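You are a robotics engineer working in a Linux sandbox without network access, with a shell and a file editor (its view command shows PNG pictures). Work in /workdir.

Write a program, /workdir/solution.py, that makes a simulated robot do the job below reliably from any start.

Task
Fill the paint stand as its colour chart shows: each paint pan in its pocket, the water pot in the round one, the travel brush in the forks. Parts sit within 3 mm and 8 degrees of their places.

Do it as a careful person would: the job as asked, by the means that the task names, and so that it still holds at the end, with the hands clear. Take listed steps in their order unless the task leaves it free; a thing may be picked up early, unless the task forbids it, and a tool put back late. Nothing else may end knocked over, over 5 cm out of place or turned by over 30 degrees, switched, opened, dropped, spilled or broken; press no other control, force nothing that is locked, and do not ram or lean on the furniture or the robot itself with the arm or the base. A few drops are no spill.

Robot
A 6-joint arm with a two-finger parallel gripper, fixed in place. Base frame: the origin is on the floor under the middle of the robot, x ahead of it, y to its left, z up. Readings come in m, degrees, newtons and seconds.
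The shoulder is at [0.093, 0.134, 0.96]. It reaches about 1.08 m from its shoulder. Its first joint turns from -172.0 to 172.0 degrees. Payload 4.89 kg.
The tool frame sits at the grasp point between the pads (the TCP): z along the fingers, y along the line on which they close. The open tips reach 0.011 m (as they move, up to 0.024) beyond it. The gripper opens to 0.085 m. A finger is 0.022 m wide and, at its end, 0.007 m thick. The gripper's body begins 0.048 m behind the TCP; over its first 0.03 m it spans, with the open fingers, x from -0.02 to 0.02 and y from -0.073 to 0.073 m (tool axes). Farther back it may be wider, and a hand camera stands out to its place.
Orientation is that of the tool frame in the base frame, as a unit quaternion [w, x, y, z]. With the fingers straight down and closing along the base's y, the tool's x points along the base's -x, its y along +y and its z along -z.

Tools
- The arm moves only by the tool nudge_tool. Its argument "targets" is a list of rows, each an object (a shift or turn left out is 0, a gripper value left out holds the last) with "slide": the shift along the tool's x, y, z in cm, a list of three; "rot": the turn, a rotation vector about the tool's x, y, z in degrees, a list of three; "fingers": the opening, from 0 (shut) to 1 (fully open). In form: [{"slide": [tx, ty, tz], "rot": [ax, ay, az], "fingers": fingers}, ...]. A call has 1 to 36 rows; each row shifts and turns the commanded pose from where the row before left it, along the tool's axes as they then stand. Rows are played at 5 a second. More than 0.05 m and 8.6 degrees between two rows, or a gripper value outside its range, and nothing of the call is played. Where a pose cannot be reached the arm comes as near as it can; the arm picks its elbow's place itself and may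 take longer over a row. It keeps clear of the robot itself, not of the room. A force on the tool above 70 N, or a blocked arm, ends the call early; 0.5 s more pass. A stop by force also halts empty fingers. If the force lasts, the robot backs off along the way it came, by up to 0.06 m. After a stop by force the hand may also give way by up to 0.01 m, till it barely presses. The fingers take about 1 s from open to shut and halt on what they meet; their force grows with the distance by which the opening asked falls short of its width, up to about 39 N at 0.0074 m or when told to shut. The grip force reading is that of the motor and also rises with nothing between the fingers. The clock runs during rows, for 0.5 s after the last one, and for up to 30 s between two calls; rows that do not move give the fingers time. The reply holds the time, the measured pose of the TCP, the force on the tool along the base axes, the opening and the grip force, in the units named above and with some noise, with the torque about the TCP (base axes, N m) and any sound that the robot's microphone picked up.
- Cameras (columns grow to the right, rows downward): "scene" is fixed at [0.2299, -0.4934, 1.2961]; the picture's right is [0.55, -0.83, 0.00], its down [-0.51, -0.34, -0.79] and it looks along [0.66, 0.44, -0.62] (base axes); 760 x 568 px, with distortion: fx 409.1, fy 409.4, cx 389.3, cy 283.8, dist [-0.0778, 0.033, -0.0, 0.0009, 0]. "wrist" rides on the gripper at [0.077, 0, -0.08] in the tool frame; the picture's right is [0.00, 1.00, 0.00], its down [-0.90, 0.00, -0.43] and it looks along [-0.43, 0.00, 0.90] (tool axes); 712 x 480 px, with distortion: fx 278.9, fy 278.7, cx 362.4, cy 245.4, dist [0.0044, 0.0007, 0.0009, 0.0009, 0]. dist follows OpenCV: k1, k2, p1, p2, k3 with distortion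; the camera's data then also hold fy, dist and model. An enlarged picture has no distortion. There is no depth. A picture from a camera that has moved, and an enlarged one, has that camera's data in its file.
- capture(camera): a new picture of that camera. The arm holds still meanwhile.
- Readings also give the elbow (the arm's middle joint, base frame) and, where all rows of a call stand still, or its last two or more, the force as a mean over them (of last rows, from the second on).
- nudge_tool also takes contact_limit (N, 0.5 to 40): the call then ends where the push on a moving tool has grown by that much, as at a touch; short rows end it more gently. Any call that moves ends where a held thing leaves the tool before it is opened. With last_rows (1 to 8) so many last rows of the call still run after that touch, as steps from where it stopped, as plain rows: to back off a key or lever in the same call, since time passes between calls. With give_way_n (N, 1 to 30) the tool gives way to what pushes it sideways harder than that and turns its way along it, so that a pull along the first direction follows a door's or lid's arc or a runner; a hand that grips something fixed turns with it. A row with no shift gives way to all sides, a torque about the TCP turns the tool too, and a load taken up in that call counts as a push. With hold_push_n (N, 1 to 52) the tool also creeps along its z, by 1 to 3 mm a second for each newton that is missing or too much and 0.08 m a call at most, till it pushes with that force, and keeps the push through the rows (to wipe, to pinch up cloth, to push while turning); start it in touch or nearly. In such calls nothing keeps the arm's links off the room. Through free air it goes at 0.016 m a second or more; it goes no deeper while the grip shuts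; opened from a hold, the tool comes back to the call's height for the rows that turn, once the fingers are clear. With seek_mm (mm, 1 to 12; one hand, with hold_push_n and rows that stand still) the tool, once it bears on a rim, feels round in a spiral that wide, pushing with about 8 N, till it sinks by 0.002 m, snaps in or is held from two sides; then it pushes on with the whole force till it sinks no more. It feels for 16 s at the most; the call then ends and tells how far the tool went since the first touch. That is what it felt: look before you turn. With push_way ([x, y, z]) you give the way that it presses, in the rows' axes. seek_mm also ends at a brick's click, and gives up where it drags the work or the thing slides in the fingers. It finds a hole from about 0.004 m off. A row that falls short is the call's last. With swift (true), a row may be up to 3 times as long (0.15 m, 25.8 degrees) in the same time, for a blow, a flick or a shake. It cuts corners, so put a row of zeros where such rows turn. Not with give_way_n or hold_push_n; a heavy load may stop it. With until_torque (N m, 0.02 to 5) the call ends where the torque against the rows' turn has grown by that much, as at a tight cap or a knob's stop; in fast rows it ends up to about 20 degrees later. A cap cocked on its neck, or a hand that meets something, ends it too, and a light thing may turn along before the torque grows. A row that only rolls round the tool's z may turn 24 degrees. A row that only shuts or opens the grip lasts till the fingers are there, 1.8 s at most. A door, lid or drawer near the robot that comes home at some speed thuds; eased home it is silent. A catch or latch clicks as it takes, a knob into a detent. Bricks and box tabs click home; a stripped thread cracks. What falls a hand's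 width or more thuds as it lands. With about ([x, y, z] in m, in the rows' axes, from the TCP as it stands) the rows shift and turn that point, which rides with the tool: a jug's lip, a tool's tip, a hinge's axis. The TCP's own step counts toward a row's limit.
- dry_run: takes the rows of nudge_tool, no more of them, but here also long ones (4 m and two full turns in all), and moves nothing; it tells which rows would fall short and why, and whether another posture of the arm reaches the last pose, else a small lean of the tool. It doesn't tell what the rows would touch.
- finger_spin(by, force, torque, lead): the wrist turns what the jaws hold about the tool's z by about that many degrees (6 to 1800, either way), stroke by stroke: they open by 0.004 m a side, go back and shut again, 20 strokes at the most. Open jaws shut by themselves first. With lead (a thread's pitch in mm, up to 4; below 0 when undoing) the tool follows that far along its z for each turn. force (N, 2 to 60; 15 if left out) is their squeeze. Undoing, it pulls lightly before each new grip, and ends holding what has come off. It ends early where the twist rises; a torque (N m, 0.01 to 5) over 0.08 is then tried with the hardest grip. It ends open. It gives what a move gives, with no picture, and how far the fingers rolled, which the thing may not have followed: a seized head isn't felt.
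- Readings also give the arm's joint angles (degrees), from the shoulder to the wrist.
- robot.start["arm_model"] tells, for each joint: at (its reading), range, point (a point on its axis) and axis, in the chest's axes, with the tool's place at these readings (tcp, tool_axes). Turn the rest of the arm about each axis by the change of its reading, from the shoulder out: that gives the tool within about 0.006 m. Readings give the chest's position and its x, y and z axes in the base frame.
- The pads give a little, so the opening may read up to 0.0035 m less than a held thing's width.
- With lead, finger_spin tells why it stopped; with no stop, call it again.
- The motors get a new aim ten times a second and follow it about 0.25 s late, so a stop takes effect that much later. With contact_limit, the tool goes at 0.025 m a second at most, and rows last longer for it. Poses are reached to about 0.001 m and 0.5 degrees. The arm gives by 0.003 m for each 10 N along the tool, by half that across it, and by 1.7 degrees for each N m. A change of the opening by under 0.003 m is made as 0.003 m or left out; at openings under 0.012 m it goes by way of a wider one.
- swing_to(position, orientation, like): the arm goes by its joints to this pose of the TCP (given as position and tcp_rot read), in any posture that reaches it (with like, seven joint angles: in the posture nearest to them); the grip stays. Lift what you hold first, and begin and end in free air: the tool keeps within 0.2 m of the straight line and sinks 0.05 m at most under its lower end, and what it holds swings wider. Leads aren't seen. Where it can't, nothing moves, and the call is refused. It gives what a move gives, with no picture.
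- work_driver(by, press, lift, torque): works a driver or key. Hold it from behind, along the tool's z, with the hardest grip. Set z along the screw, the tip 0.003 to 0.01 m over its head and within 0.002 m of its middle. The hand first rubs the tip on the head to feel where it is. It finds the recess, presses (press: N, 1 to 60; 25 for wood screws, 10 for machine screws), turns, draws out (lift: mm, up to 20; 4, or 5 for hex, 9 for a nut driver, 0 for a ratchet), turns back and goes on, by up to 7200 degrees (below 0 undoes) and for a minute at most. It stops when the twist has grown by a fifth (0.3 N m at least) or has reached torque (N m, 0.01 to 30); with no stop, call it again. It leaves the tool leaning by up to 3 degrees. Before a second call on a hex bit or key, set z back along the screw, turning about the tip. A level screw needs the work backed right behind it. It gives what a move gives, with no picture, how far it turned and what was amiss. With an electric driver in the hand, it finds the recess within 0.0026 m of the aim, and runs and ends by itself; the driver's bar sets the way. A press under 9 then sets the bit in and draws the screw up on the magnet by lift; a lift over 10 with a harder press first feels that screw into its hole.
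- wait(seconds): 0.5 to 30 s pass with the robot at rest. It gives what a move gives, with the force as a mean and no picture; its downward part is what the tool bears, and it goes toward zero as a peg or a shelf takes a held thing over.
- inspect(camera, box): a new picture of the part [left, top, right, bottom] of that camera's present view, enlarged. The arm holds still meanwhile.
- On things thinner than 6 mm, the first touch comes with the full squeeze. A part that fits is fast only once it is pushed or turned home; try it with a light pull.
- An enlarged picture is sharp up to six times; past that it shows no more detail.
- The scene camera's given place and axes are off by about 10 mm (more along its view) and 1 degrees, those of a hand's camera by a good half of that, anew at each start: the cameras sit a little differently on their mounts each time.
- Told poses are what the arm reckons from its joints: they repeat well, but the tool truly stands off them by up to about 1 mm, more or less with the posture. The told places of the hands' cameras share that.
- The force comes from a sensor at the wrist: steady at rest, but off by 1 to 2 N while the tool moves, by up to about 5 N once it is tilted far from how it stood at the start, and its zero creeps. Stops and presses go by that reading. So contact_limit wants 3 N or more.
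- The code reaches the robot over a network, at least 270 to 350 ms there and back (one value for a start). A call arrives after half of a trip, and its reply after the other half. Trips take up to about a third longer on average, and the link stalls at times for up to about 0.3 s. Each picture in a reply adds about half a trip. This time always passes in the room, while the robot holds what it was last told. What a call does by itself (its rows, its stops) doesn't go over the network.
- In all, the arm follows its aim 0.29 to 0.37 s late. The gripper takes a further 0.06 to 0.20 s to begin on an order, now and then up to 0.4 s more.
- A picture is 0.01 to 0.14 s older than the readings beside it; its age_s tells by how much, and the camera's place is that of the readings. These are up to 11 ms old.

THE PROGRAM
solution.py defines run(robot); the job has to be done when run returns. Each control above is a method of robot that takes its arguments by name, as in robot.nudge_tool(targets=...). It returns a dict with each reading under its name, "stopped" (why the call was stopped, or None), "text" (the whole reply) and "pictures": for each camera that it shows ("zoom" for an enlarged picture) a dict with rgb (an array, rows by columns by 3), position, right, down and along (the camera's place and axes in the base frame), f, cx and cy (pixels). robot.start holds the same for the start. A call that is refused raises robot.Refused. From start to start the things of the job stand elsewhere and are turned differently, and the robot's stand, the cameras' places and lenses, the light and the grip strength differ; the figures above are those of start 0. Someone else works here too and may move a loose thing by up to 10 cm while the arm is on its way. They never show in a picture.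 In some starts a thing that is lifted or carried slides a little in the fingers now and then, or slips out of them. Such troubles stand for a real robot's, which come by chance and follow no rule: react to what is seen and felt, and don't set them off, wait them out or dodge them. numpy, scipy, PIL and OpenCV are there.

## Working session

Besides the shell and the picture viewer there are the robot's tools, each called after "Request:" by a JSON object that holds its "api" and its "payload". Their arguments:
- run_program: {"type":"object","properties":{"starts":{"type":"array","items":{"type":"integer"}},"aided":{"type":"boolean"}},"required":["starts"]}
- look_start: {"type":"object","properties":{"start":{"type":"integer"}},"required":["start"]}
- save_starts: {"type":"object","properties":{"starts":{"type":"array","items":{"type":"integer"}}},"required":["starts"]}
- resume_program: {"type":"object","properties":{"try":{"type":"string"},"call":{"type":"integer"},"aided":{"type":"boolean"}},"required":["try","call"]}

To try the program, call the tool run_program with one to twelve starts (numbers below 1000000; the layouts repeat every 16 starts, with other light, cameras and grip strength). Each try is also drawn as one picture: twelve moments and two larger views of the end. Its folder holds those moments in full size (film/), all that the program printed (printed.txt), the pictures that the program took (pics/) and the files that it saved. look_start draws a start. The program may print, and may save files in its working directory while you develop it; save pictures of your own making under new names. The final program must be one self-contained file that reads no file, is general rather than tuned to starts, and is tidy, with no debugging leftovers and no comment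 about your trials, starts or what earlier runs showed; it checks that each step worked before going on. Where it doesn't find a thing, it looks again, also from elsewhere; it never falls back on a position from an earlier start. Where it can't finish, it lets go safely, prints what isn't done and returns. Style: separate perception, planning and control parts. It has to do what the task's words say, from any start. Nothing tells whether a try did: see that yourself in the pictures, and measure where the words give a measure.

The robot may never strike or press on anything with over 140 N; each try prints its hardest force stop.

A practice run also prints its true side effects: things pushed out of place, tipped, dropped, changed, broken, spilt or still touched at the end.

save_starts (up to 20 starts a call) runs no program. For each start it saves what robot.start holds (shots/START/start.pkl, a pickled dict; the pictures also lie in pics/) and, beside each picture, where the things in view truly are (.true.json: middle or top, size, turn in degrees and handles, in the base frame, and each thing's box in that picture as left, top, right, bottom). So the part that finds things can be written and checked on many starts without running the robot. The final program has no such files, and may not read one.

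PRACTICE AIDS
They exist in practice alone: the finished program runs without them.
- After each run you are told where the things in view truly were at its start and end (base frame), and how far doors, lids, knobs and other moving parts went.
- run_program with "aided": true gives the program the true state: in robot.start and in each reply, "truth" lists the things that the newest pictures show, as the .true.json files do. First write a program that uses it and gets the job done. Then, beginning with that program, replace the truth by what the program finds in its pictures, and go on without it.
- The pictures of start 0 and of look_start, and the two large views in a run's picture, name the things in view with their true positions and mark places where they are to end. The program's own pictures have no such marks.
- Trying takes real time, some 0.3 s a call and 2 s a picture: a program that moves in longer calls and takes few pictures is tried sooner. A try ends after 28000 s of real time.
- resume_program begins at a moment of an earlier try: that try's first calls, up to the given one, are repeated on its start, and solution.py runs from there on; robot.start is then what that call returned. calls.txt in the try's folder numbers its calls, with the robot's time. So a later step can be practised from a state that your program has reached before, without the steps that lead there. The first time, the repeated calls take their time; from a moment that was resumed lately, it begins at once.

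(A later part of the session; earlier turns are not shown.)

```bash
cd /workdir; cat dev/build.sh; wc -l dev/src/*.py; cat dev/src/1_models.py
```

```text
#!/bin/bash
cd /workdir; cat dev/src/[0-9]*.py > solution.py
if [ "$1" != final ]; then echo "VERBOSE=${1:-0}" >> solution.py; cat dev/tail.py >> solution.py; fi
python3 -c "import ast;ast.parse(open('/workdir/solution.py').read())"; wc -l solution.py
  375 dev/src/1_models.py
  384 dev/src/2_perception.py
  302 dev/src/3_planning.py
  110 dev/src/4_control.py
  243 dev/src/5_job.py
 1414 total
"""Fill the paint stand as its colour chart shows.

The hand camera finds the stand, is calibrated against it and reads the chart.
Each part is then picked, measured in the fingers, lowered into its place under
a force guard and checked in a new picture.

Sections: geometry, shapes, perception, planning, control, the job.
Lengths are in metres and angles in degrees; poses are 4 x 4 matrices.
"""
import itertools
from dataclasses import dataclass, field
from functools import lru_cache

import cv2
import numpy as np
from scipy import fft
from scipy.ndimage import gaussian_filter1d, maximum_filter
from scipy.optimize import least_squares, linear_sum_assignment
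from scipy.spatial.transform import Rotation

MM = 0.001
DEG = np.pi / 180
X, Y, Z = np.eye(3)


# =============================================================================
# Geometry
# =============================================================================

def frame(position=(0, 0, 0), rotation=np.eye(3)):
    pose = np.eye(4)
    pose[:3, :3], pose[:3, 3] = rotation, position
    return pose


def shift(x=0.0, y=0.0, z=0.0):
    return frame((x, y, z))


def turn(axis, degrees):
    return frame(rotation=cv2.Rodrigues(np.asarray(axis, float) * degrees * DEG)[0])


def twist(step):
    """The pose made of a shift step[:3] and a rotation vector step[3:] (radians)."""
    return frame(step[:3], cv2.Rodrigues(np.array(step[3:6], float))[0])


def inverse(pose):
    return frame(-pose[:3, :3].T @ pose[:3, 3], pose[:3, :3].T)


def apply(pose, points):
    return np.asarray(points) @ pose[:3, :3].T + pose[:3, 3]


def unit(vectors):
    return vectors / np.maximum(np.linalg.norm(vectors, axis=-1, keepdims=True), 1e-12)


def raised(pose, height):
    return shift(z=height) @ pose


def bearing(vector):
    return np.arctan2(vector[1], vector[0]) / DEG


def angle_between(a, b):
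    return np.arccos(np.clip(unit(a) @ unit(b), -1, 1)) / DEG


def distance(pose_a, pose_b):
    return np.linalg.norm(pose_a[:3, 3] - pose_b[:3, 3])


def rotation_between(pose_a, pose_b):
    """Rotation vector in degrees, in the axes of a, that leads from a to b."""
    return Rotation.from_matrix(pose_a[:3, :3].T @ pose_b[:3, :3]).as_rotvec(degrees=True)


def pointing_down(heading):
    """Fingers straight down, with the hand camera on the side of this heading."""
    return turn(Z, heading) @ turn(X, 180)


@dataclass
class Solid:
    """A box, or a cylinder round its own z."""
    pose: np.ndarray
    half: np.ndarray
    round: bool = False

    @classmethod
    def spanning(cls, x, y, z, round=False):
        """From the ranges along the three axes, in millimetres."""
        ends = np.sort([x, y, z], axis=1) * MM
        return cls(frame(ends.mean(axis=1)), np.diff(ends)[:, 0] / 2, round)

    def moved(self, pose):
        return Solid(pose @ self.pose, self.half, self.round)

    def corners(self):
        return apply(self.pose, self.half * list(itertools.product((-1, 1), repeat=3)))

    def distance(self, points):
        """Signed distance of points from the surface."""
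        local = np.abs(apply(inverse(self.pose), points))
        if self.round:
            over = np.c_[np.hypot(local[:, 0], local[:, 1]), local[:, 2]] - self.half[1:]
        else:
            over = local - self.half
        return np.linalg.norm(np.maximum(over, 0), axis=1) + np.minimum(over.max(axis=1), 0)

    def hides(self, eye, points, margin):
        """Which of the points lie behind or inside the solid, seen from the eye."""
        back = inverse(self.pose)
        start = apply(back, eye)
        rays = apply(back, points) - start + 1e-12
        ends = [(side * (self.half + margin) - start) / rays for side in (-1, 1)]
        enter, leave = np.minimum(*ends).max(axis=1), np.maximum(*ends).min(axis=1)
        return (enter < leave) & (enter < 1) & (leave > 0)

    def skin(self, spacing):
        """Points that cover the surface."""
        ticks = [np.linspace(-h, h, int(np.ceil(2 * h / spacing)) + 1) for h in self.half]
        points = np.stack(np.meshgrid(*ticks), axis=-1).reshape(-1, 3)
        points = points[np.isclose(np.abs(points), self.half).any(axis=1)]
        if self.round:
            radius = np.hypot(points[:, 0], points[:, 1])
            points[:, :2] *= (self.half[0] / np.maximum(radius, self.half[0]))[:, None]
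        return apply(self.pose, points)


# Colour changes that mark an edge, as weights on red, green and blue.
LIGHTER = np.array([1, 1, 1]) / 3
BLUER = np.array([-0.5, 0, 0.5])
WHITER = np.array([0, 0.3, 0.7])
ANY_CHANGE = np.zeros(3)


@dataclass
class Outline:
    """Samples of edges: each has a direction along it, one across it, and the
    colour change met in crossing it (either way round unless it is signed)."""
    points: np.ndarray
    along: np.ndarray
    across: np.ndarray
    tint: np.ndarray
    signed: np.ndarray

    @classmethod
    def of(cls, points, along, across, tint, signed=True):
        points = np.atleast_2d(points)
        spread = [np.broadcast_to(v, points.shape) for v in (along, across, tint)]
        return cls(points, *spread, np.full(len(points), signed and bool(np.any(tint))))

    @classmethod
    def line(cls, start, end, across, tint, signed=True, spacing=4 * MM, trim=1.5 * MM):
        start, end = np.asarray(start, float), np.asarray(end, float)
        length, along = np.linalg.norm(end - start), unit(end - start)
        steps = np.linspace(trim, length - trim, max(2, int(round(length / spacing))))
        return cls.of(start + steps[:, None] * along, along, across, tint, signed)

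    @classmethod
    def rectangle(cls, width, length, tint, **options):
        sides = []
        for out, along, depth, span in ((X, Y, width, length), (Y, X, length, width)):
            for way in (out, -out):
                middle = way * depth / 2
                sides.append(cls.line(middle - along * span / 2, middle + along * span / 2,
                                      way, tint, **options))
        return cls.join(sides)

    @classmethod
    def circle(cls, radius, tint, signed=True, count=36):
        angles = np.linspace(0, 2 * np.pi, count, endpoint=False)
        out = np.c_[np.cos(angles), np.sin(angles), 0 * angles]
        return cls.of(radius * out, np.cross(Z, out), out, tint, signed)

    @classmethod
    def join(cls, outlines):
        return cls(*(np.concatenate(same) for same in zip(*(vars(o).values() for o in outlines))))

    def moved(self, pose):
        rotation = pose[:3, :3].T
        return Outline(apply(pose, self.points), self.along @ rotation, self.across @ rotation,
                       self.tint, self.signed)

    def where(self, keep):
        return Outline(*(values[keep] for values in vars(self).values()))


# =============================================================================
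# Shapes of the hand and of the kit
# =============================================================================

class Hand:
    """The gripper, in the tool frame."""
    WIDEST = 85 * MM
    LINK = 57.5 * MM

    @classmethod
    def reach(cls, opening):
        """How far the finger tips stand beyond the tool's origin."""
        return np.sqrt(cls.LINK ** 2 - (opening / 2 - 5.5 * MM) ** 2) - 33 * MM

    @classmethod
    def fingers(cls, opening):
        inner, tip = opening / 2 / MM, cls.reach(opening) / MM
        solids = []
        for side in (-1, 1):
            for half, thick, low, high in ((11, 7, 0, 40), (8, 13.5, 7, 42), (14, 32, 42, 62)):
                solids.append(Solid.spanning((-half, half), (side * inner, side * (inner + thick)),
                                             (tip - low, tip - high)))
            solids.append(Solid.spanning((-20, 20), (side * min(inner, 7), side * (inner + 38)),
                                         (tip - 60, tip - 74)))
        return solids

    BODY = [Solid.spanning((-20, 20), (-73, 73), (-95, -48)),
            Solid.spanning((-39, 39), (-39, 39), (-240, -92), round=True),
            Solid.spanning((-58, -32), (-20, 20), (-128, -84))]
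    CAMERA = Solid.spanning((58, 108), (-20, 20), (-132, -72))

    @classmethod
    @lru_cache
    def skin(cls, opening):
        """Points on the hand, and the extra room that each one is to be given."""
        fingers = cls.fingers(opening)
        fine = np.vstack([solid.skin(4 * MM) for solid in fingers[:2] + fingers[4:6]])
        coarse = np.vstack([solid.skin(11 * MM)
                            for solid in fingers[2:4] + fingers[6:] + cls.BODY + [cls.CAMERA]])
        return np.vstack([fine, coarse]), np.r_[np.zeros(len(fine)), np.full(len(coarse), 3 * MM)]


class Board:
    """A square board that loose parts lie on. Origin: the middle of its top."""
    SIDE, THICK = 170 * MM, 16 * MM
    SOLID = Solid.spanning((-85, 85), (-85, 85), (-16, 0))
    PATTERN = Outline.rectangle(SIDE, SIDE, BLUER, spacing=6 * MM, trim=8 * MM)

    @classmethod
    def outline(cls, eye):
        return slab_outline(cls.PATTERN, eye, cls.THICK)


def slab_outline(top_edges, eye, thick):
    """Where a slab borders on the table: at its foot on the sides that face the eye."""
    facing = np.sum((eye - top_edges.points) * top_edges.across, axis=1) > 0
    return Outline.join([top_edges.where(~facing), top_edges.where(facing).moved(shift(z=-thick))])


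class Stand:
    """Origin: the middle of the base's top; y points to the chart, x to its right."""
    THICK, POCKET_DEPTH = 18 * MM, 5 * MM
    COLUMNS = (-88 + 31 * np.arange(5)) * MM
    POCKETS = [shift(x, y) for y, x in itertools.product((34 * MM, -18 * MM), COLUMNS)]
    ROUND_POCKET = shift(84 * MM, 24 * MM)
    BRUSH_SEAT = shift(-14 * MM, -55 * MM, 16.5 * MM)
    CHART = shift(y=64.4 * MM) @ turn(X, 75.3)
    CHART_HEIGHT, CHART_THICK = 112 * MM, 5 * MM
    SWATCHES = [shift(x, y) for y, x in itertools.product((87 * MM, 35.7 * MM), COLUMNS)]

    BASE_SOLID = Solid.spanning((-118, 118), (-70, 70), (-18, 0))
    CHART_SOLID = Solid.spanning((-118, 118), (0, 112), (-5, 0)).moved(CHART)
    FORK_SOLIDS = [Solid.spanning((x - 3, x + 3), (-65, -45), (0, 20)) for x in (-44, 16)]

    RECESSES = Outline.join(
        [Outline.rectangle(19.4 * MM, 30.25 * MM, LIGHTER, trim=2.5 * MM).moved(p) for p in POCKETS]
        + [Outline.circle(18.2 * MM, LIGHTER, count=28).moved(ROUND_POCKET)])
    BORDER = Outline.rectangle(236 * MM, 140 * MM, BLUER, spacing=5 * MM, trim=9 * MM)
    BORDER = BORDER.where(BORDER.points[:, 1] < 60 * MM)
    CHART_FOOT = Outline.line(-118 * MM * X, 118 * MM * X, Y, WHITER, spacing=7 * MM).moved(CHART)
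    PRINT = Outline.join([Outline.rectangle(23.9 * MM, 32 * MM, ANY_CHANGE, spacing=9 * MM, trim=4 * MM)
                          .moved(s) for s in SWATCHES]).moved(CHART)
    PATTERN = Outline.join([RECESSES, BORDER])

    @classmethod
    def outline(cls, eye):
        edges = Outline.join([cls.RECESSES, slab_outline(cls.BORDER, eye, cls.THICK)])
        for solid in cls.FORK_SOLIDS + [cls.CHART_SOLID]:
            edges = edges.where(~solid.hides(eye, edges.points, 1.5 * MM))
        if unit(apply(inverse(cls.CHART), eye))[2] > 0.2:
            edges = Outline.join([edges, cls.CHART_FOOT, cls.PRINT])
        return edges


class Pan:
    """Origin: the middle of its foot; y along its length, z up."""
    WIDTH, LENGTH, HEIGHT, TAPER = 19 * MM, 30 * MM, 13 * MM, 0.6 * MM
    PAINT = (17 * MM, 28 * MM)
    SOLID = Solid.spanning((-9.5, 9.5), (-15, 15), (0, 13))
    PATTERN = Outline.rectangle(17.6 * MM, 28.6 * MM, ANY_CHANGE, spacing=2 * MM)
    PATTERN_HEIGHT, YAW_RANGE = HEIGHT, 180

    @classmethod
    def paint_outline(cls, colour):
        tint = np.maximum(1.15 * max(colour.max(), 150) - colour, 0)
        edges = Outline.rectangle(*cls.PAINT, tint / tint.sum(), spacing=1.5 * MM)
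        return edges.moved(shift(z=cls.HEIGHT - 0.2 * MM))

    @classmethod
    def silhouette(cls, eye):
        """The edges of the shell that have a seen face on one side only."""
        signs = np.array([(1, 1), (-1, 1), (-1, -1), (1, -1)])
        top = np.c_[signs * (cls.WIDTH / 2, cls.LENGTH / 2), [cls.HEIGHT] * 4]
        foot = np.c_[top[:, :2] - signs * cls.TAPER, [0] * 4]
        walls = [unit(np.cross(foot[i - 1] - top[i - 1], top[i] - top[i - 1])) for i in range(4)]
        edges = []
        for i in range(4):
            for start, end, faces in ((top[i - 1], top[i], (walls[i], Z)),
                                      (foot[i - 1], foot[i], (walls[i], -Z)),
                                      (foot[i - 1], top[i - 1], (walls[i], walls[i - 1]))):
                seen = [face @ (eye - start) > 0 for face in faces]
                if seen[0] != seen[1]:
                    out = unit(faces[0] + faces[1])
                    inset = 0.4 * MM * out * (start[2] != end[2])
                    edges.append(Outline.line(start - inset, end - inset, out, ANY_CHANGE,
                                              spacing=2 * MM, trim=2 * MM))
        return Outline.join(edges)


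class Pot:
    """Origin: the middle of its foot; z up."""
    RADIUS, BORE, HEIGHT = 18 * MM, 15 * MM, 32 * MM
    SOLID = Solid.spanning((-18, 18), (-18, 18), (0, 32), round=True)
    PATTERN = Outline.join([Outline.circle(RADIUS, ANY_CHANGE, count=48),
                            Outline.circle(BORE, LIGHTER, count=48)])
    PATTERN_HEIGHT, YAW_RANGE = HEIGHT, 0

    @classmethod
    def outline(cls, eye):
        ring = Outline.circle(cls.RADIUS, ANY_CHANGE, count=60)
        near = np.sum((eye - ring.points) * ring.across, axis=1) > 0
        rim = shift(z=cls.HEIGHT)
        edges = [Outline.circle(cls.BORE, LIGHTER, count=40).moved(rim),
                 ring.where(~near).moved(rim), ring.where(near)]
        offset = np.hypot(eye[0], eye[1])
        if offset > 2.5 * cls.RADIUS:
            for side in (-1, 1):
                out = apply(turn(Z, bearing(eye) + side * np.arccos(cls.RADIUS / offset) / DEG), X)
                foot = cls.RADIUS * out
                edges.append(Outline.line(foot, foot + cls.HEIGHT * Z, out, ANY_CHANGE))
        return Outline.join(edges)


class Brush:
    """Origin: on its axis, midway between the points where it rests; x to the tip."""
    RADIUS, FERRULE_RADIUS = 4.5 * MM, 3.5 * MM
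    BUTT, SHOULDER, HAIR, TIP = np.array([-48.3, 44.8, 64.7, 86.2]) * MM
    REST_HEIGHT = 16.5 * MM
    SOLID = Solid.spanning((-48.3, 86.2), (-4.5, 4.5), (-4.5, 4.5))
    REST_SOLIDS = [Solid.spanning((x - 3, x + 3), (-10, 10), (-16.5, 3.5)) for x in (-30, 30)]
    PATTERN_HEIGHT, YAW_RANGE = 0, 360

    @classmethod
    def outline(cls, eye):
        up = unit(eye * (0, 1, 1))
        profile = [((cls.BUTT, 3 * MM), (cls.BUTT + 7 * MM, cls.RADIUS), BLUER),
                   ((cls.BUTT + 7 * MM, cls.RADIUS), (cls.SHOULDER, cls.RADIUS), BLUER),
                   ((cls.SHOULDER, cls.FERRULE_RADIUS), (cls.HAIR, cls.FERRULE_RADIUS), BLUER),
                   ((cls.HAIR + 6 * MM, 3.8 * MM), (cls.TIP, 0.3 * MM), ANY_CHANGE)]
        edges = [Outline.line(a * X + r * out, b * X + s * out, out, tint, signed=False, spacing=3 * MM)
                 for (a, r), (b, s), tint in profile for out in (np.cross(X, up), -np.cross(X, up))]
        for x, radius, tint in ((cls.BUTT, 3 * MM, ANY_CHANGE),
                                (cls.SHOULDER, cls.RADIUS if eye[0] < cls.SHOULDER else cls.FERRULE_RADIUS,
                                 LIGHTER),
                                (cls.HAIR, cls.FERRULE_RADIUS, -BLUER)):
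            side = -up if x == cls.BUTT and eye[0] < x else up
            spokes = np.array([apply(turn(X, a), side) for a in np.linspace(-45, 45, 8)])
            edges.append(Outline.of(x * X + radius * spokes, np.cross(X, spokes), X, tint))
        return Outline.join(edges)


Brush.PATTERN = Brush.outline(Z)
```

```bash
cd /workdir; cat dev/src/2_perception.py
```

```text
# =============================================================================
# Perception
# =============================================================================

GAMMA = 2.0


class View:
    """An enlarged, hence undistorted, picture of the hand camera."""

    def __init__(self, picture, tool, opening, mount_error):
        self.image = picture["rgb"].astype(np.float32)
        self.size = np.array(self.image.shape[1::-1])
        self.focal = picture["f"]
        self.centre = np.array([picture["cx"], picture["cy"]])
        self.told = camera_pose(picture)
        self.tool, self.opening = tool, opening
        self.pose = self.told @ mount_error

    @property
    def eye(self):
        return self.pose[:3, 3]

    def pixels(self, local):
        """Where points given in the camera's own axes appear."""
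        return self.focal * local[..., :2] / np.maximum(local[..., 2:], 1e-3) + self.centre

    def project(self, points):
        return self.pixels(apply(inverse(self.pose), points))

    def holds(self, pixels, border=2):
        return np.all((pixels >= border) & (pixels < self.size - border), axis=-1)

    def sample(self, pixels):
        grid = np.atleast_3d(pixels).reshape(-1, pixels.shape[-2], 2).astype(np.float32)
        colours = cv2.remap(self.image, grid, None, cv2.INTER_LINEAR, borderMode=cv2.BORDER_REPLICATE)
        return colours.reshape(pixels.shape[:-1] + (3,))

    def colour(self, points):
        return np.median(self.sample(self.project(points)), axis=0)

    def hidden(self, points, screens=(), margin=1.5 * MM):
        """Which points are out of the picture, or behind the hand or one of the screens."""
        hidden = ~self.holds(self.project(points))
        hand = [solid.moved(self.tool) for solid in Hand.fingers(self.opening) + Hand.BODY]
        for solid in hand + list(screens):
            hidden |= solid.hides(self.eye, points, margin)
        return hidden

    def ground_at(self, pixels, height):
        rays = np.c_[(pixels - self.centre) / self.focal, np.ones(len(pixels))] @ self.pose[:3, :3].T
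        return self.eye + rays * (height - self.eye[2]) / np.minimum(rays[:, 2:], -0.3)


def camera_pose(picture):
    axes = np.array([picture["right"], picture["down"], picture["along"]]).T
    return frame(picture["position"], Rotation.from_matrix(axes).as_matrix())


def patch(pose, width, length, count=7):
    """A grid of points on the xy plane of a pose."""
    x, y = np.meshgrid(np.linspace(-width / 2, width / 2, count), np.linspace(-length / 2, length / 2, count))
    return apply(pose, np.c_[x.ravel(), y.ravel(), np.zeros(x.size)])


# --- finding outlines anywhere on a level plane ------------------------------

class PlanView:
    """A picture resampled onto a level plane, as if seen from straight above."""

    def __init__(self, view, height, cell, around=None, radius=0.55):
        corners = view.ground_at(view.size * np.array([(0, 0), (0, 1), (1, 0), (1, 1)]), height)[:, :2]
        around = corners.mean(axis=0) if around is None else around[:2]
        self.low = np.maximum(corners.min(axis=0), around - radius)
        high = np.maximum(np.minimum(corners.max(axis=0), around + radius), self.low + 8 * cell)
        x, y = np.meshgrid(*(np.arange(a, b, cell) for a, b in zip(self.low, high)), indexing="ij")
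        self.height, self.cell = height, cell
        self.points = np.stack([x, y, np.full_like(x, height)], axis=-1)
        pixels = view.project(self.points).astype(np.float32)
        blur = 0.45 * cell * view.focal / abs(view.eye[2] - height)
        self.image = cv2.remap(cv2.GaussianBlur(view.image, (0, 0), blur), pixels, None,
                               cv2.INTER_LINEAR, borderMode=cv2.BORDER_REPLICATE)
        self.seen = view.holds(pixels)

    def edge_field(self):
        """Edge strength (0 to 1) and doubled edge direction as complex numbers."""
        image = np.log(self.image + 20)
        slope = cv2.Sobel(image, -1, 0, 1) + 1j * cv2.Sobel(image, -1, 1, 0)
        edges = np.mean((slope / 8) ** 2, axis=2) * self.seen
        edges = edges / (np.abs(edges) + 0.025 ** 2)
        return cv2.GaussianBlur(edges.real, (0, 0), 0.7) + 1j * cv2.GaussianBlur(edges.imag, (0, 0), 0.7)

    def search(self, pattern, yaw_range, count, allowed=True):
        """The level poses at which a flat outline meets the most edges, best first."""
        extent = np.linalg.norm(pattern.points[:, :2], axis=1).max() / self.cell
        rows, columns = self.seen.shape
        shape = [fft.next_fast_len(int(n + extent) + 2) for n in (rows, columns)]
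        spectrum = fft.fft2(self.edge_field().astype(np.complex64), shape)
        best, best_yaw = np.full((rows, columns), -1.0), np.zeros((rows, columns))
        for yaw in np.arange(0, max(yaw_range, 1), min(2 / extent / DEG, 8)):
            turned = pattern.moved(turn(Z, yaw))
            normal = turned.along[:, 1] - 1j * turned.along[:, 0]
            kernel = np.zeros(shape, np.complex64)
            np.add.at(kernel, tuple(np.round(turned.points[:, :2] / self.cell).astype(int).T), normal ** 2)
            score = fft.ifft2(spectrum * np.conj(fft.fft2(kernel))).real[:rows, :columns] / len(normal)
            best_yaw[score > best] = yaw
            best = np.maximum(best, score)
        best *= self.seen & allowed
        peaks = np.argwhere((best == maximum_filter(best, int(extent / 3) * 2 + 1)) & (best > 0.15))
        peaks = sorted(map(tuple, peaks), key=lambda peak: -best[peak])[:count]
        return [frame(self.points[peak]) @ turn(Z, best_yaw[peak]) for peak in peaks]


# --- fitting outlines to a fraction of a pixel -------------------------------

def find_edges(view, outline, reach):
    """Searches across each sample of an outline, given in the camera's axes.

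    Returns the pixels of the edges, their normals, and which were found."""
    start = view.pixels(outline.points)
    along = unit(view.pixels(outline.points + 0.1 * MM * outline.along) - start)
    normal = along[:, ::-1] * (1, -1)
    towards = view.pixels(outline.points + 0.1 * MM * outline.across) - start
    normal *= np.where(np.sum(towards * normal, axis=1) < 0, -1, 1)[:, None]
    span = max(reach * view.focal / np.median(outline.points[:, 2]), 1.5)
    offsets = np.arange(-np.ceil(span) - 3, np.ceil(span) + 3.1, 0.5)
    track = start[:, None] + offsets[:, None] * normal[:, None]
    profile = np.mean([view.sample(track + side * along[:, None]) for side in (-2, -1, 0, 1, 2)], axis=0)
    level = profile.mean(axis=(1, 2), keepdims=True) + 1
    light = level * (profile / level) ** GAMMA / GAMMA
    slope = 2 * gaussian_filter1d(light, 1.5, axis=1, order=1)
    change = np.einsum("nsc,nc->ns", slope, outline.tint)
    change = np.where(outline.signed[:, None], change, np.abs(change))
    change = np.where(outline.tint.any(axis=1)[:, None], change, np.linalg.norm(slope, axis=2) / 1.7)
    crest = (change >= np.roll(change, 1, axis=1)) & (change >= np.roll(change, -1, axis=1))
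    rating = change * crest * (np.abs(offsets) <= span) * (1 - 0.4 * (offsets / span) ** 2)
    best = np.clip(rating.argmax(axis=1), 1, len(offsets) - 2)
    index = np.arange(len(best))
    before, peak, after = (change[index, best + k] for k in (-1, 0, 1))
    offset = offsets[best] + np.clip(0.25 * (before - after) / np.minimum(before - 2 * peak + after, -1e-6),
                                     -0.5, 0.5)
    found = (rating[index, best] > 0) & (peak > 1.0 + 0.01 * level.ravel())
    return start + offset[:, None] * normal, normal, found & view.holds(start, span + 3)


@dataclass
class Fit:
    pose: np.ndarray
    support: float          # the share of the seen outline that lies on edges
    seen: float             # the share of the outline that was in view
    mount_step: np.ndarray = field(default_factory=lambda: np.eye(4))


def fit_outline(views, outline_from, pose, spread, reaches, screens=(), mount_spread=0.0, margin=1.5 * MM):
    """Moves a pose until the outline lies on the edges in all the views.

    spread: how far the pose may be off, along (m) and about (radians) its own axes.
    mount_spread: the same for the camera on the hand, which is then fitted too.
    reaches: how far to look for edges, round by round."""
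    spreads = np.r_[spread, np.zeros(6) + mount_spread]
    free = np.flatnonzero(spreads)
    steps = np.zeros(12)

    def in_camera(view, steps):
        return inverse(view.pose @ twist(steps[6:])) @ pose @ twist(steps[:6])

    def misses(sights, steps):
        return np.concatenate([
            np.sum((view.pixels(apply(in_camera(view, steps), points)) - edge) * normal, axis=1) * scale
            for view, points, edge, normal, scale in sights])

    for reach in reaches:
        sights, seen, total = [], 0, 0
        for view in views:
            local = in_camera(view, steps)
            outline = outline_from(inverse(local)[:3, 3])
            total += len(outline.points)
            outline = outline.where(~view.hidden(apply(view.pose @ local, outline.points), screens, margin))
            seen += len(outline.points)
            if len(outline.points):
                moved = outline.moved(local)
                edge, normal, found = find_edges(view, moved, reach)
                sights.append((view, outline.points[found], edge[found], normal[found],
                               moved.points[found, 2] / view.focal))
        count = sum(len(sight[1]) for sight in sights)
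        if count < 12:
            return Fit(pose, 0.0, seen / total)
        grain = np.median(np.concatenate([sight[4] for sight in sights]))
        noise = max(reach / 5, 0.4 * grain)
        trust = min(1.0, 40 * len(views) / count) / noise ** 2
        for _ in range(4):
            miss = misses(sights, steps)
            slopes = np.column_stack([(misses(sights, steps + 1e-6 * np.eye(12)[k]) - miss) / 1e-6
                                      for k in free])
            weighted = slopes.T * (trust / (1 + (miss / noise) ** 2))
            prior = 1 / spreads[free] ** 2
            steps[free] -= np.linalg.solve(weighted @ slopes + np.diag(prior),
                                           weighted @ miss + prior * steps[free])
    support = np.sum(np.abs(misses(sights, steps)) < max(grain, 0.3 * MM)) / seen
    return Fit(pose @ twist(steps[:6]), support, seen / total, twist(steps[6:]))


def spread_of(x, y, z, about_x, about_y, about_z):
    """Millimetres and degrees as a spread for fit_outline."""
    return np.array([x * MM, y * MM, z * MM, about_x * DEG, about_y * DEG, about_z * DEG])


def narrowing(widest, narrowest=0.7):
    """Search reaches that shrink from round to round, from millimetres."""
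    rounds = int(np.ceil(np.log(widest / narrowest) / np.log(1.6))) + 1
    return np.r_[np.geomspace(widest, narrowest, rounds), narrowest] * MM


# --- the stand, its chart and the boards -------------------------------------

def warmth(colours):
    """Near -1 for the blue table, about 0 for white and above that for wood."""
    return (colours[..., 0] - colours[..., 2]) / (colours[..., 0] + colours[..., 2] + 10)


def find_stand(view, heights, screens_at=lambda pose: ()):
    """The pose of the stand, wherever it is in a view, or None."""
    fits = []
    for height in heights:
        plan = PlanView(view, height, 2 * MM)
        wood = cv2.blur(warmth(plan.image), (31, 31)) > 0.1
        for pose in plan.search(Stand.PATTERN, 360, 3, wood):
            fits.append(fit_outline([view], Stand.outline, pose, spread_of(9, 9, 20, 0.7, 0.7, 5),
                                    narrowing(6, 1.2), screens_at(pose)))
    fits = [fit for fit in fits if fit.support > 0.7 and fit.seen > 0.25]
    return max(fits, key=lambda fit: fit.support * np.sqrt(fit.seen)).pose if fits else None


def calibrate(views, stands):
    """The fit of the stand and of the camera's mount to views from different sides.

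    stands: the stand's pose as each view alone gives it."""
    def disagreement(steps):
        mount, stand = twist(steps[:6]), stands[0] @ twist(steps[6:])
        gaps = [inverse(stand) @ view.pose @ mount @ inverse(view.pose) @ seen
                for view, seen in zip(views, stands)]
        return np.concatenate([np.r_[gap[:3, 3] / MM, 2 * rotation_between(np.eye(4), gap)] for gap in gaps])

    steps = least_squares(disagreement, np.zeros(12), x_scale=MM, loss="soft_l1").x
    for view in views:
        view.pose = view.pose @ twist(steps[:6])
    fit = fit_outline(views, Stand.outline, stands[0] @ twist(steps[6:]), spread_of(9, 9, 9, 1, 1, 2),
                      narrowing(2.5), mount_spread=spread_of(5, 5, 5, 1, 1, 1))
    for view in views:
        view.pose = view.pose @ fit.mount_step
    return fit


def find_boards(view, height, screens):
    plan = PlanView(view, height, 2.5 * MM)
    wood = cv2.blur(warmth(plan.image), (41, 41)) > 0
    boards = []
    for pose in plan.search(Board.PATTERN, 90, 8, wood):
        fit = fit_outline([view], Board.outline, pose, spread_of(9, 9, 0, 0, 0, 5), narrowing(8, 2), screens)
        if fit.support > 0.7 and fit.seen > 0.4 and all(distance(fit.pose, b) > 0.1 for b in boards):
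            boards.append(fit.pose)
    return boards


def shade(colour, white):
    """A colour as numbers that depend little on the light: lightness and two chromas."""
    red, green, blue = np.minimum(colour / white, 1.2)
    level = max(red, green, blue) + 0.25
    return np.array([0.3 * (red + green + blue), (red - green) / level, ((red + green) / 2 - blue) / level])


def read_chart(views, stand):
    """The shades of the chart's swatches, in the order of the pockets (None if unseen)."""
    shades = []
    for swatch in Stand.SWATCHES:
        pose = stand @ Stand.CHART @ swatch
        paint = patch(pose, 16 * MM, 24 * MM)
        paper = np.vstack([patch(pose @ shift(x=side * 15.5 * MM), 2 * MM, 24 * MM) for side in (-1, 1)])
        readings = [shade(view.colour(paint), view.colour(paper)) for view in views
                    if unit(apply(inverse(pose), view.eye))[2] > 0.15
                    and not view.hidden(np.vstack([paint, paper]), margin=4 * MM).any()]
        shades.append(np.median(readings, axis=0) if readings else None)
    return shades


# --- the loose parts ---------------------------------------------------------

@dataclass
class Sighting:
    pose: np.ndarray
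    support: float
    shade: np.ndarray = None


def pan_outline(view, pose):
    """The outline function of the upright pan that stands at about this pose."""
    paint = Pan.paint_outline(view.colour(patch(pose @ shift(z=Pan.HEIGHT), 9 * MM, 16 * MM)))
    return lambda eye: paint


def pan_shade(view, pose):
    """The shade of the paint, or None unless it is even and has a white rim."""
    top = pose @ shift(z=Pan.HEIGHT)
    paint = view.sample(view.project(patch(top, 13 * MM, 23 * MM)))
    rim = Outline.rectangle(18.1 * MM, 29.1 * MM, ANY_CHANGE).points
    rim = view.sample(view.project(apply(top, rim)))
    colour = np.median(paint, axis=0)
    white = rim[np.argsort(rim.min(axis=1))[len(rim) // 2:]].mean(axis=0)
    even = np.percentile(np.abs(paint - colour).max(axis=1), 80) < 30
    framed = np.percentile(rim.min(axis=1), 25) > colour.min() + 15 and white.min() > 0.68 * white.max()
    return shade(colour, white) if even and framed else None


def see_pan(view, pose, spread, reaches, screens=()):
    fit = fit_outline([view], pan_outline(view, pose), pose, spread, reaches, screens, margin=0.0)
    paint = pan_shade(view, fit.pose) if fit.support > 0.75 and fit.seen > 0.8 else None
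    return None if paint is None else Sighting(fit.pose, fit.support, paint)


def see_pot(view, pose, spread, reaches, screens=()):
    fit = fit_outline([view], Pot.outline, pose, spread * (1, 1, 1, 1, 1, 0), reaches, screens)
    rim = view.colour(apply(fit.pose @ shift(z=Pot.HEIGHT), Outline.circle(16.5 * MM, ANY_CHANGE).points))
    white = rim.min() > 0.68 * rim.max()
    return Sighting(fit.pose, fit.support) if white and fit.support > 0.6 and fit.seen > 0.5 else None


def see_brush(view, pose, spread, reaches, screens=()):
    fit = fit_outline([view], Brush.outline, pose, spread * (1, 1, 1, 0, 1, 1), reaches, screens)
    handle = view.colour(patch(fit.pose, 80 * MM, 6 * MM))
    dark = handle[0] < handle[2] + 8 and handle.max() < 170
    return Sighting(fit.pose, fit.support) if dark and fit.support > 0.6 and fit.seen > 0.5 else None


SEE = {Pan: see_pan, Pot: see_pot, Brush: see_brush}


def find_parts(view, shape, height, rest_heights, screens, around=None, radius=0.3):
    """Sightings of upright parts of one shape whose origin lies at about this height.

    rest_heights(pose): the heights at which such a part could rest at that place."""
    plan = PlanView(view, height + shape.PATTERN_HEIGHT, 1 * MM, around, radius)
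    allowed = True
    if shape is Brush:
        smooth = cv2.blur(plan.image, (5, 5))
        allowed = (smooth[..., 0] < smooth[..., 2] + 8) & (smooth.max(axis=2) < 170)
    sightings = []
    for pose in plan.search(shape.PATTERN, shape.YAW_RANGE, 24 if shape is Pan else 4, allowed):
        rough = SEE[shape](view, raised(pose, -shape.PATTERN_HEIGHT), spread_of(9, 9, 15, 0, 0, 8),
                           narrowing(2.5), screens)
        if rough is None or any(distance(rough.pose, other.pose) < 12 * MM for other in sightings):
            continue
        rest = min(rest_heights(rough.pose), key=lambda z: abs(z - rough.pose[2, 3]))
        ray = apply(rough.pose, shape.PATTERN_HEIGHT * Z) - view.eye
        resting = frame(ray * (rest - rough.pose[2, 3]) / ray[2]) @ rough.pose
        fine = SEE[shape](view, resting, spread_of(2, 2, 0, 0, 0, 3), narrowing(1.2), screens)
        sightings.append(fine if fine and distance(resting, rough.pose) < 0.035 * np.linalg.norm(ray) else rough)
    return sorted(sightings, key=lambda sighting: -sighting.support)


def see_in_hand(view, shape, expected):
    """The pose of a held part, which may have slid or pivoted between the pads; or None."""
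    tool_axes = frame(expected[:3, 3], view.tool[:3, :3])
    upright = inverse(tool_axes) @ expected

    def fit_from(x, z, pitch, spread, reach):
        start = tool_axes @ shift(x, 0, z) @ turn(Y, pitch)
        paint = pan_outline(view, start @ upright) if shape is Pan else None

        def outline_from(eye):
            eye = apply(inverse(upright), eye)
            outline = Outline.join([paint(eye), Pan.silhouette(eye)]) if paint else shape.outline(eye)
            return outline.moved(upright)
        fit = fit_outline([view], outline_from, start, spread, narrowing(reach, 0.4), margin=0.2 * MM)
        fit.pose = fit.pose @ upright
        return fit

    best = fit_from(0, 0, 0, spread_of(2, 1, 0.3, 0.3, 0.7, 0.7), 1.5)
    if best.support < 0.85:
        starts = itertools.product(np.arange(-9, 10, 4.5) * MM, (0, 4 * MM), (0, -12, 12))
        loose = [fit_from(*start, spread_of(4, 1, 3, 0.5, 10, 1), 3) for start in starts]
        best = max([best] + loose, key=lambda fit: fit.support * (fit.seen > 0.3))
    return best.pose if best.support > 0.6 else None
```

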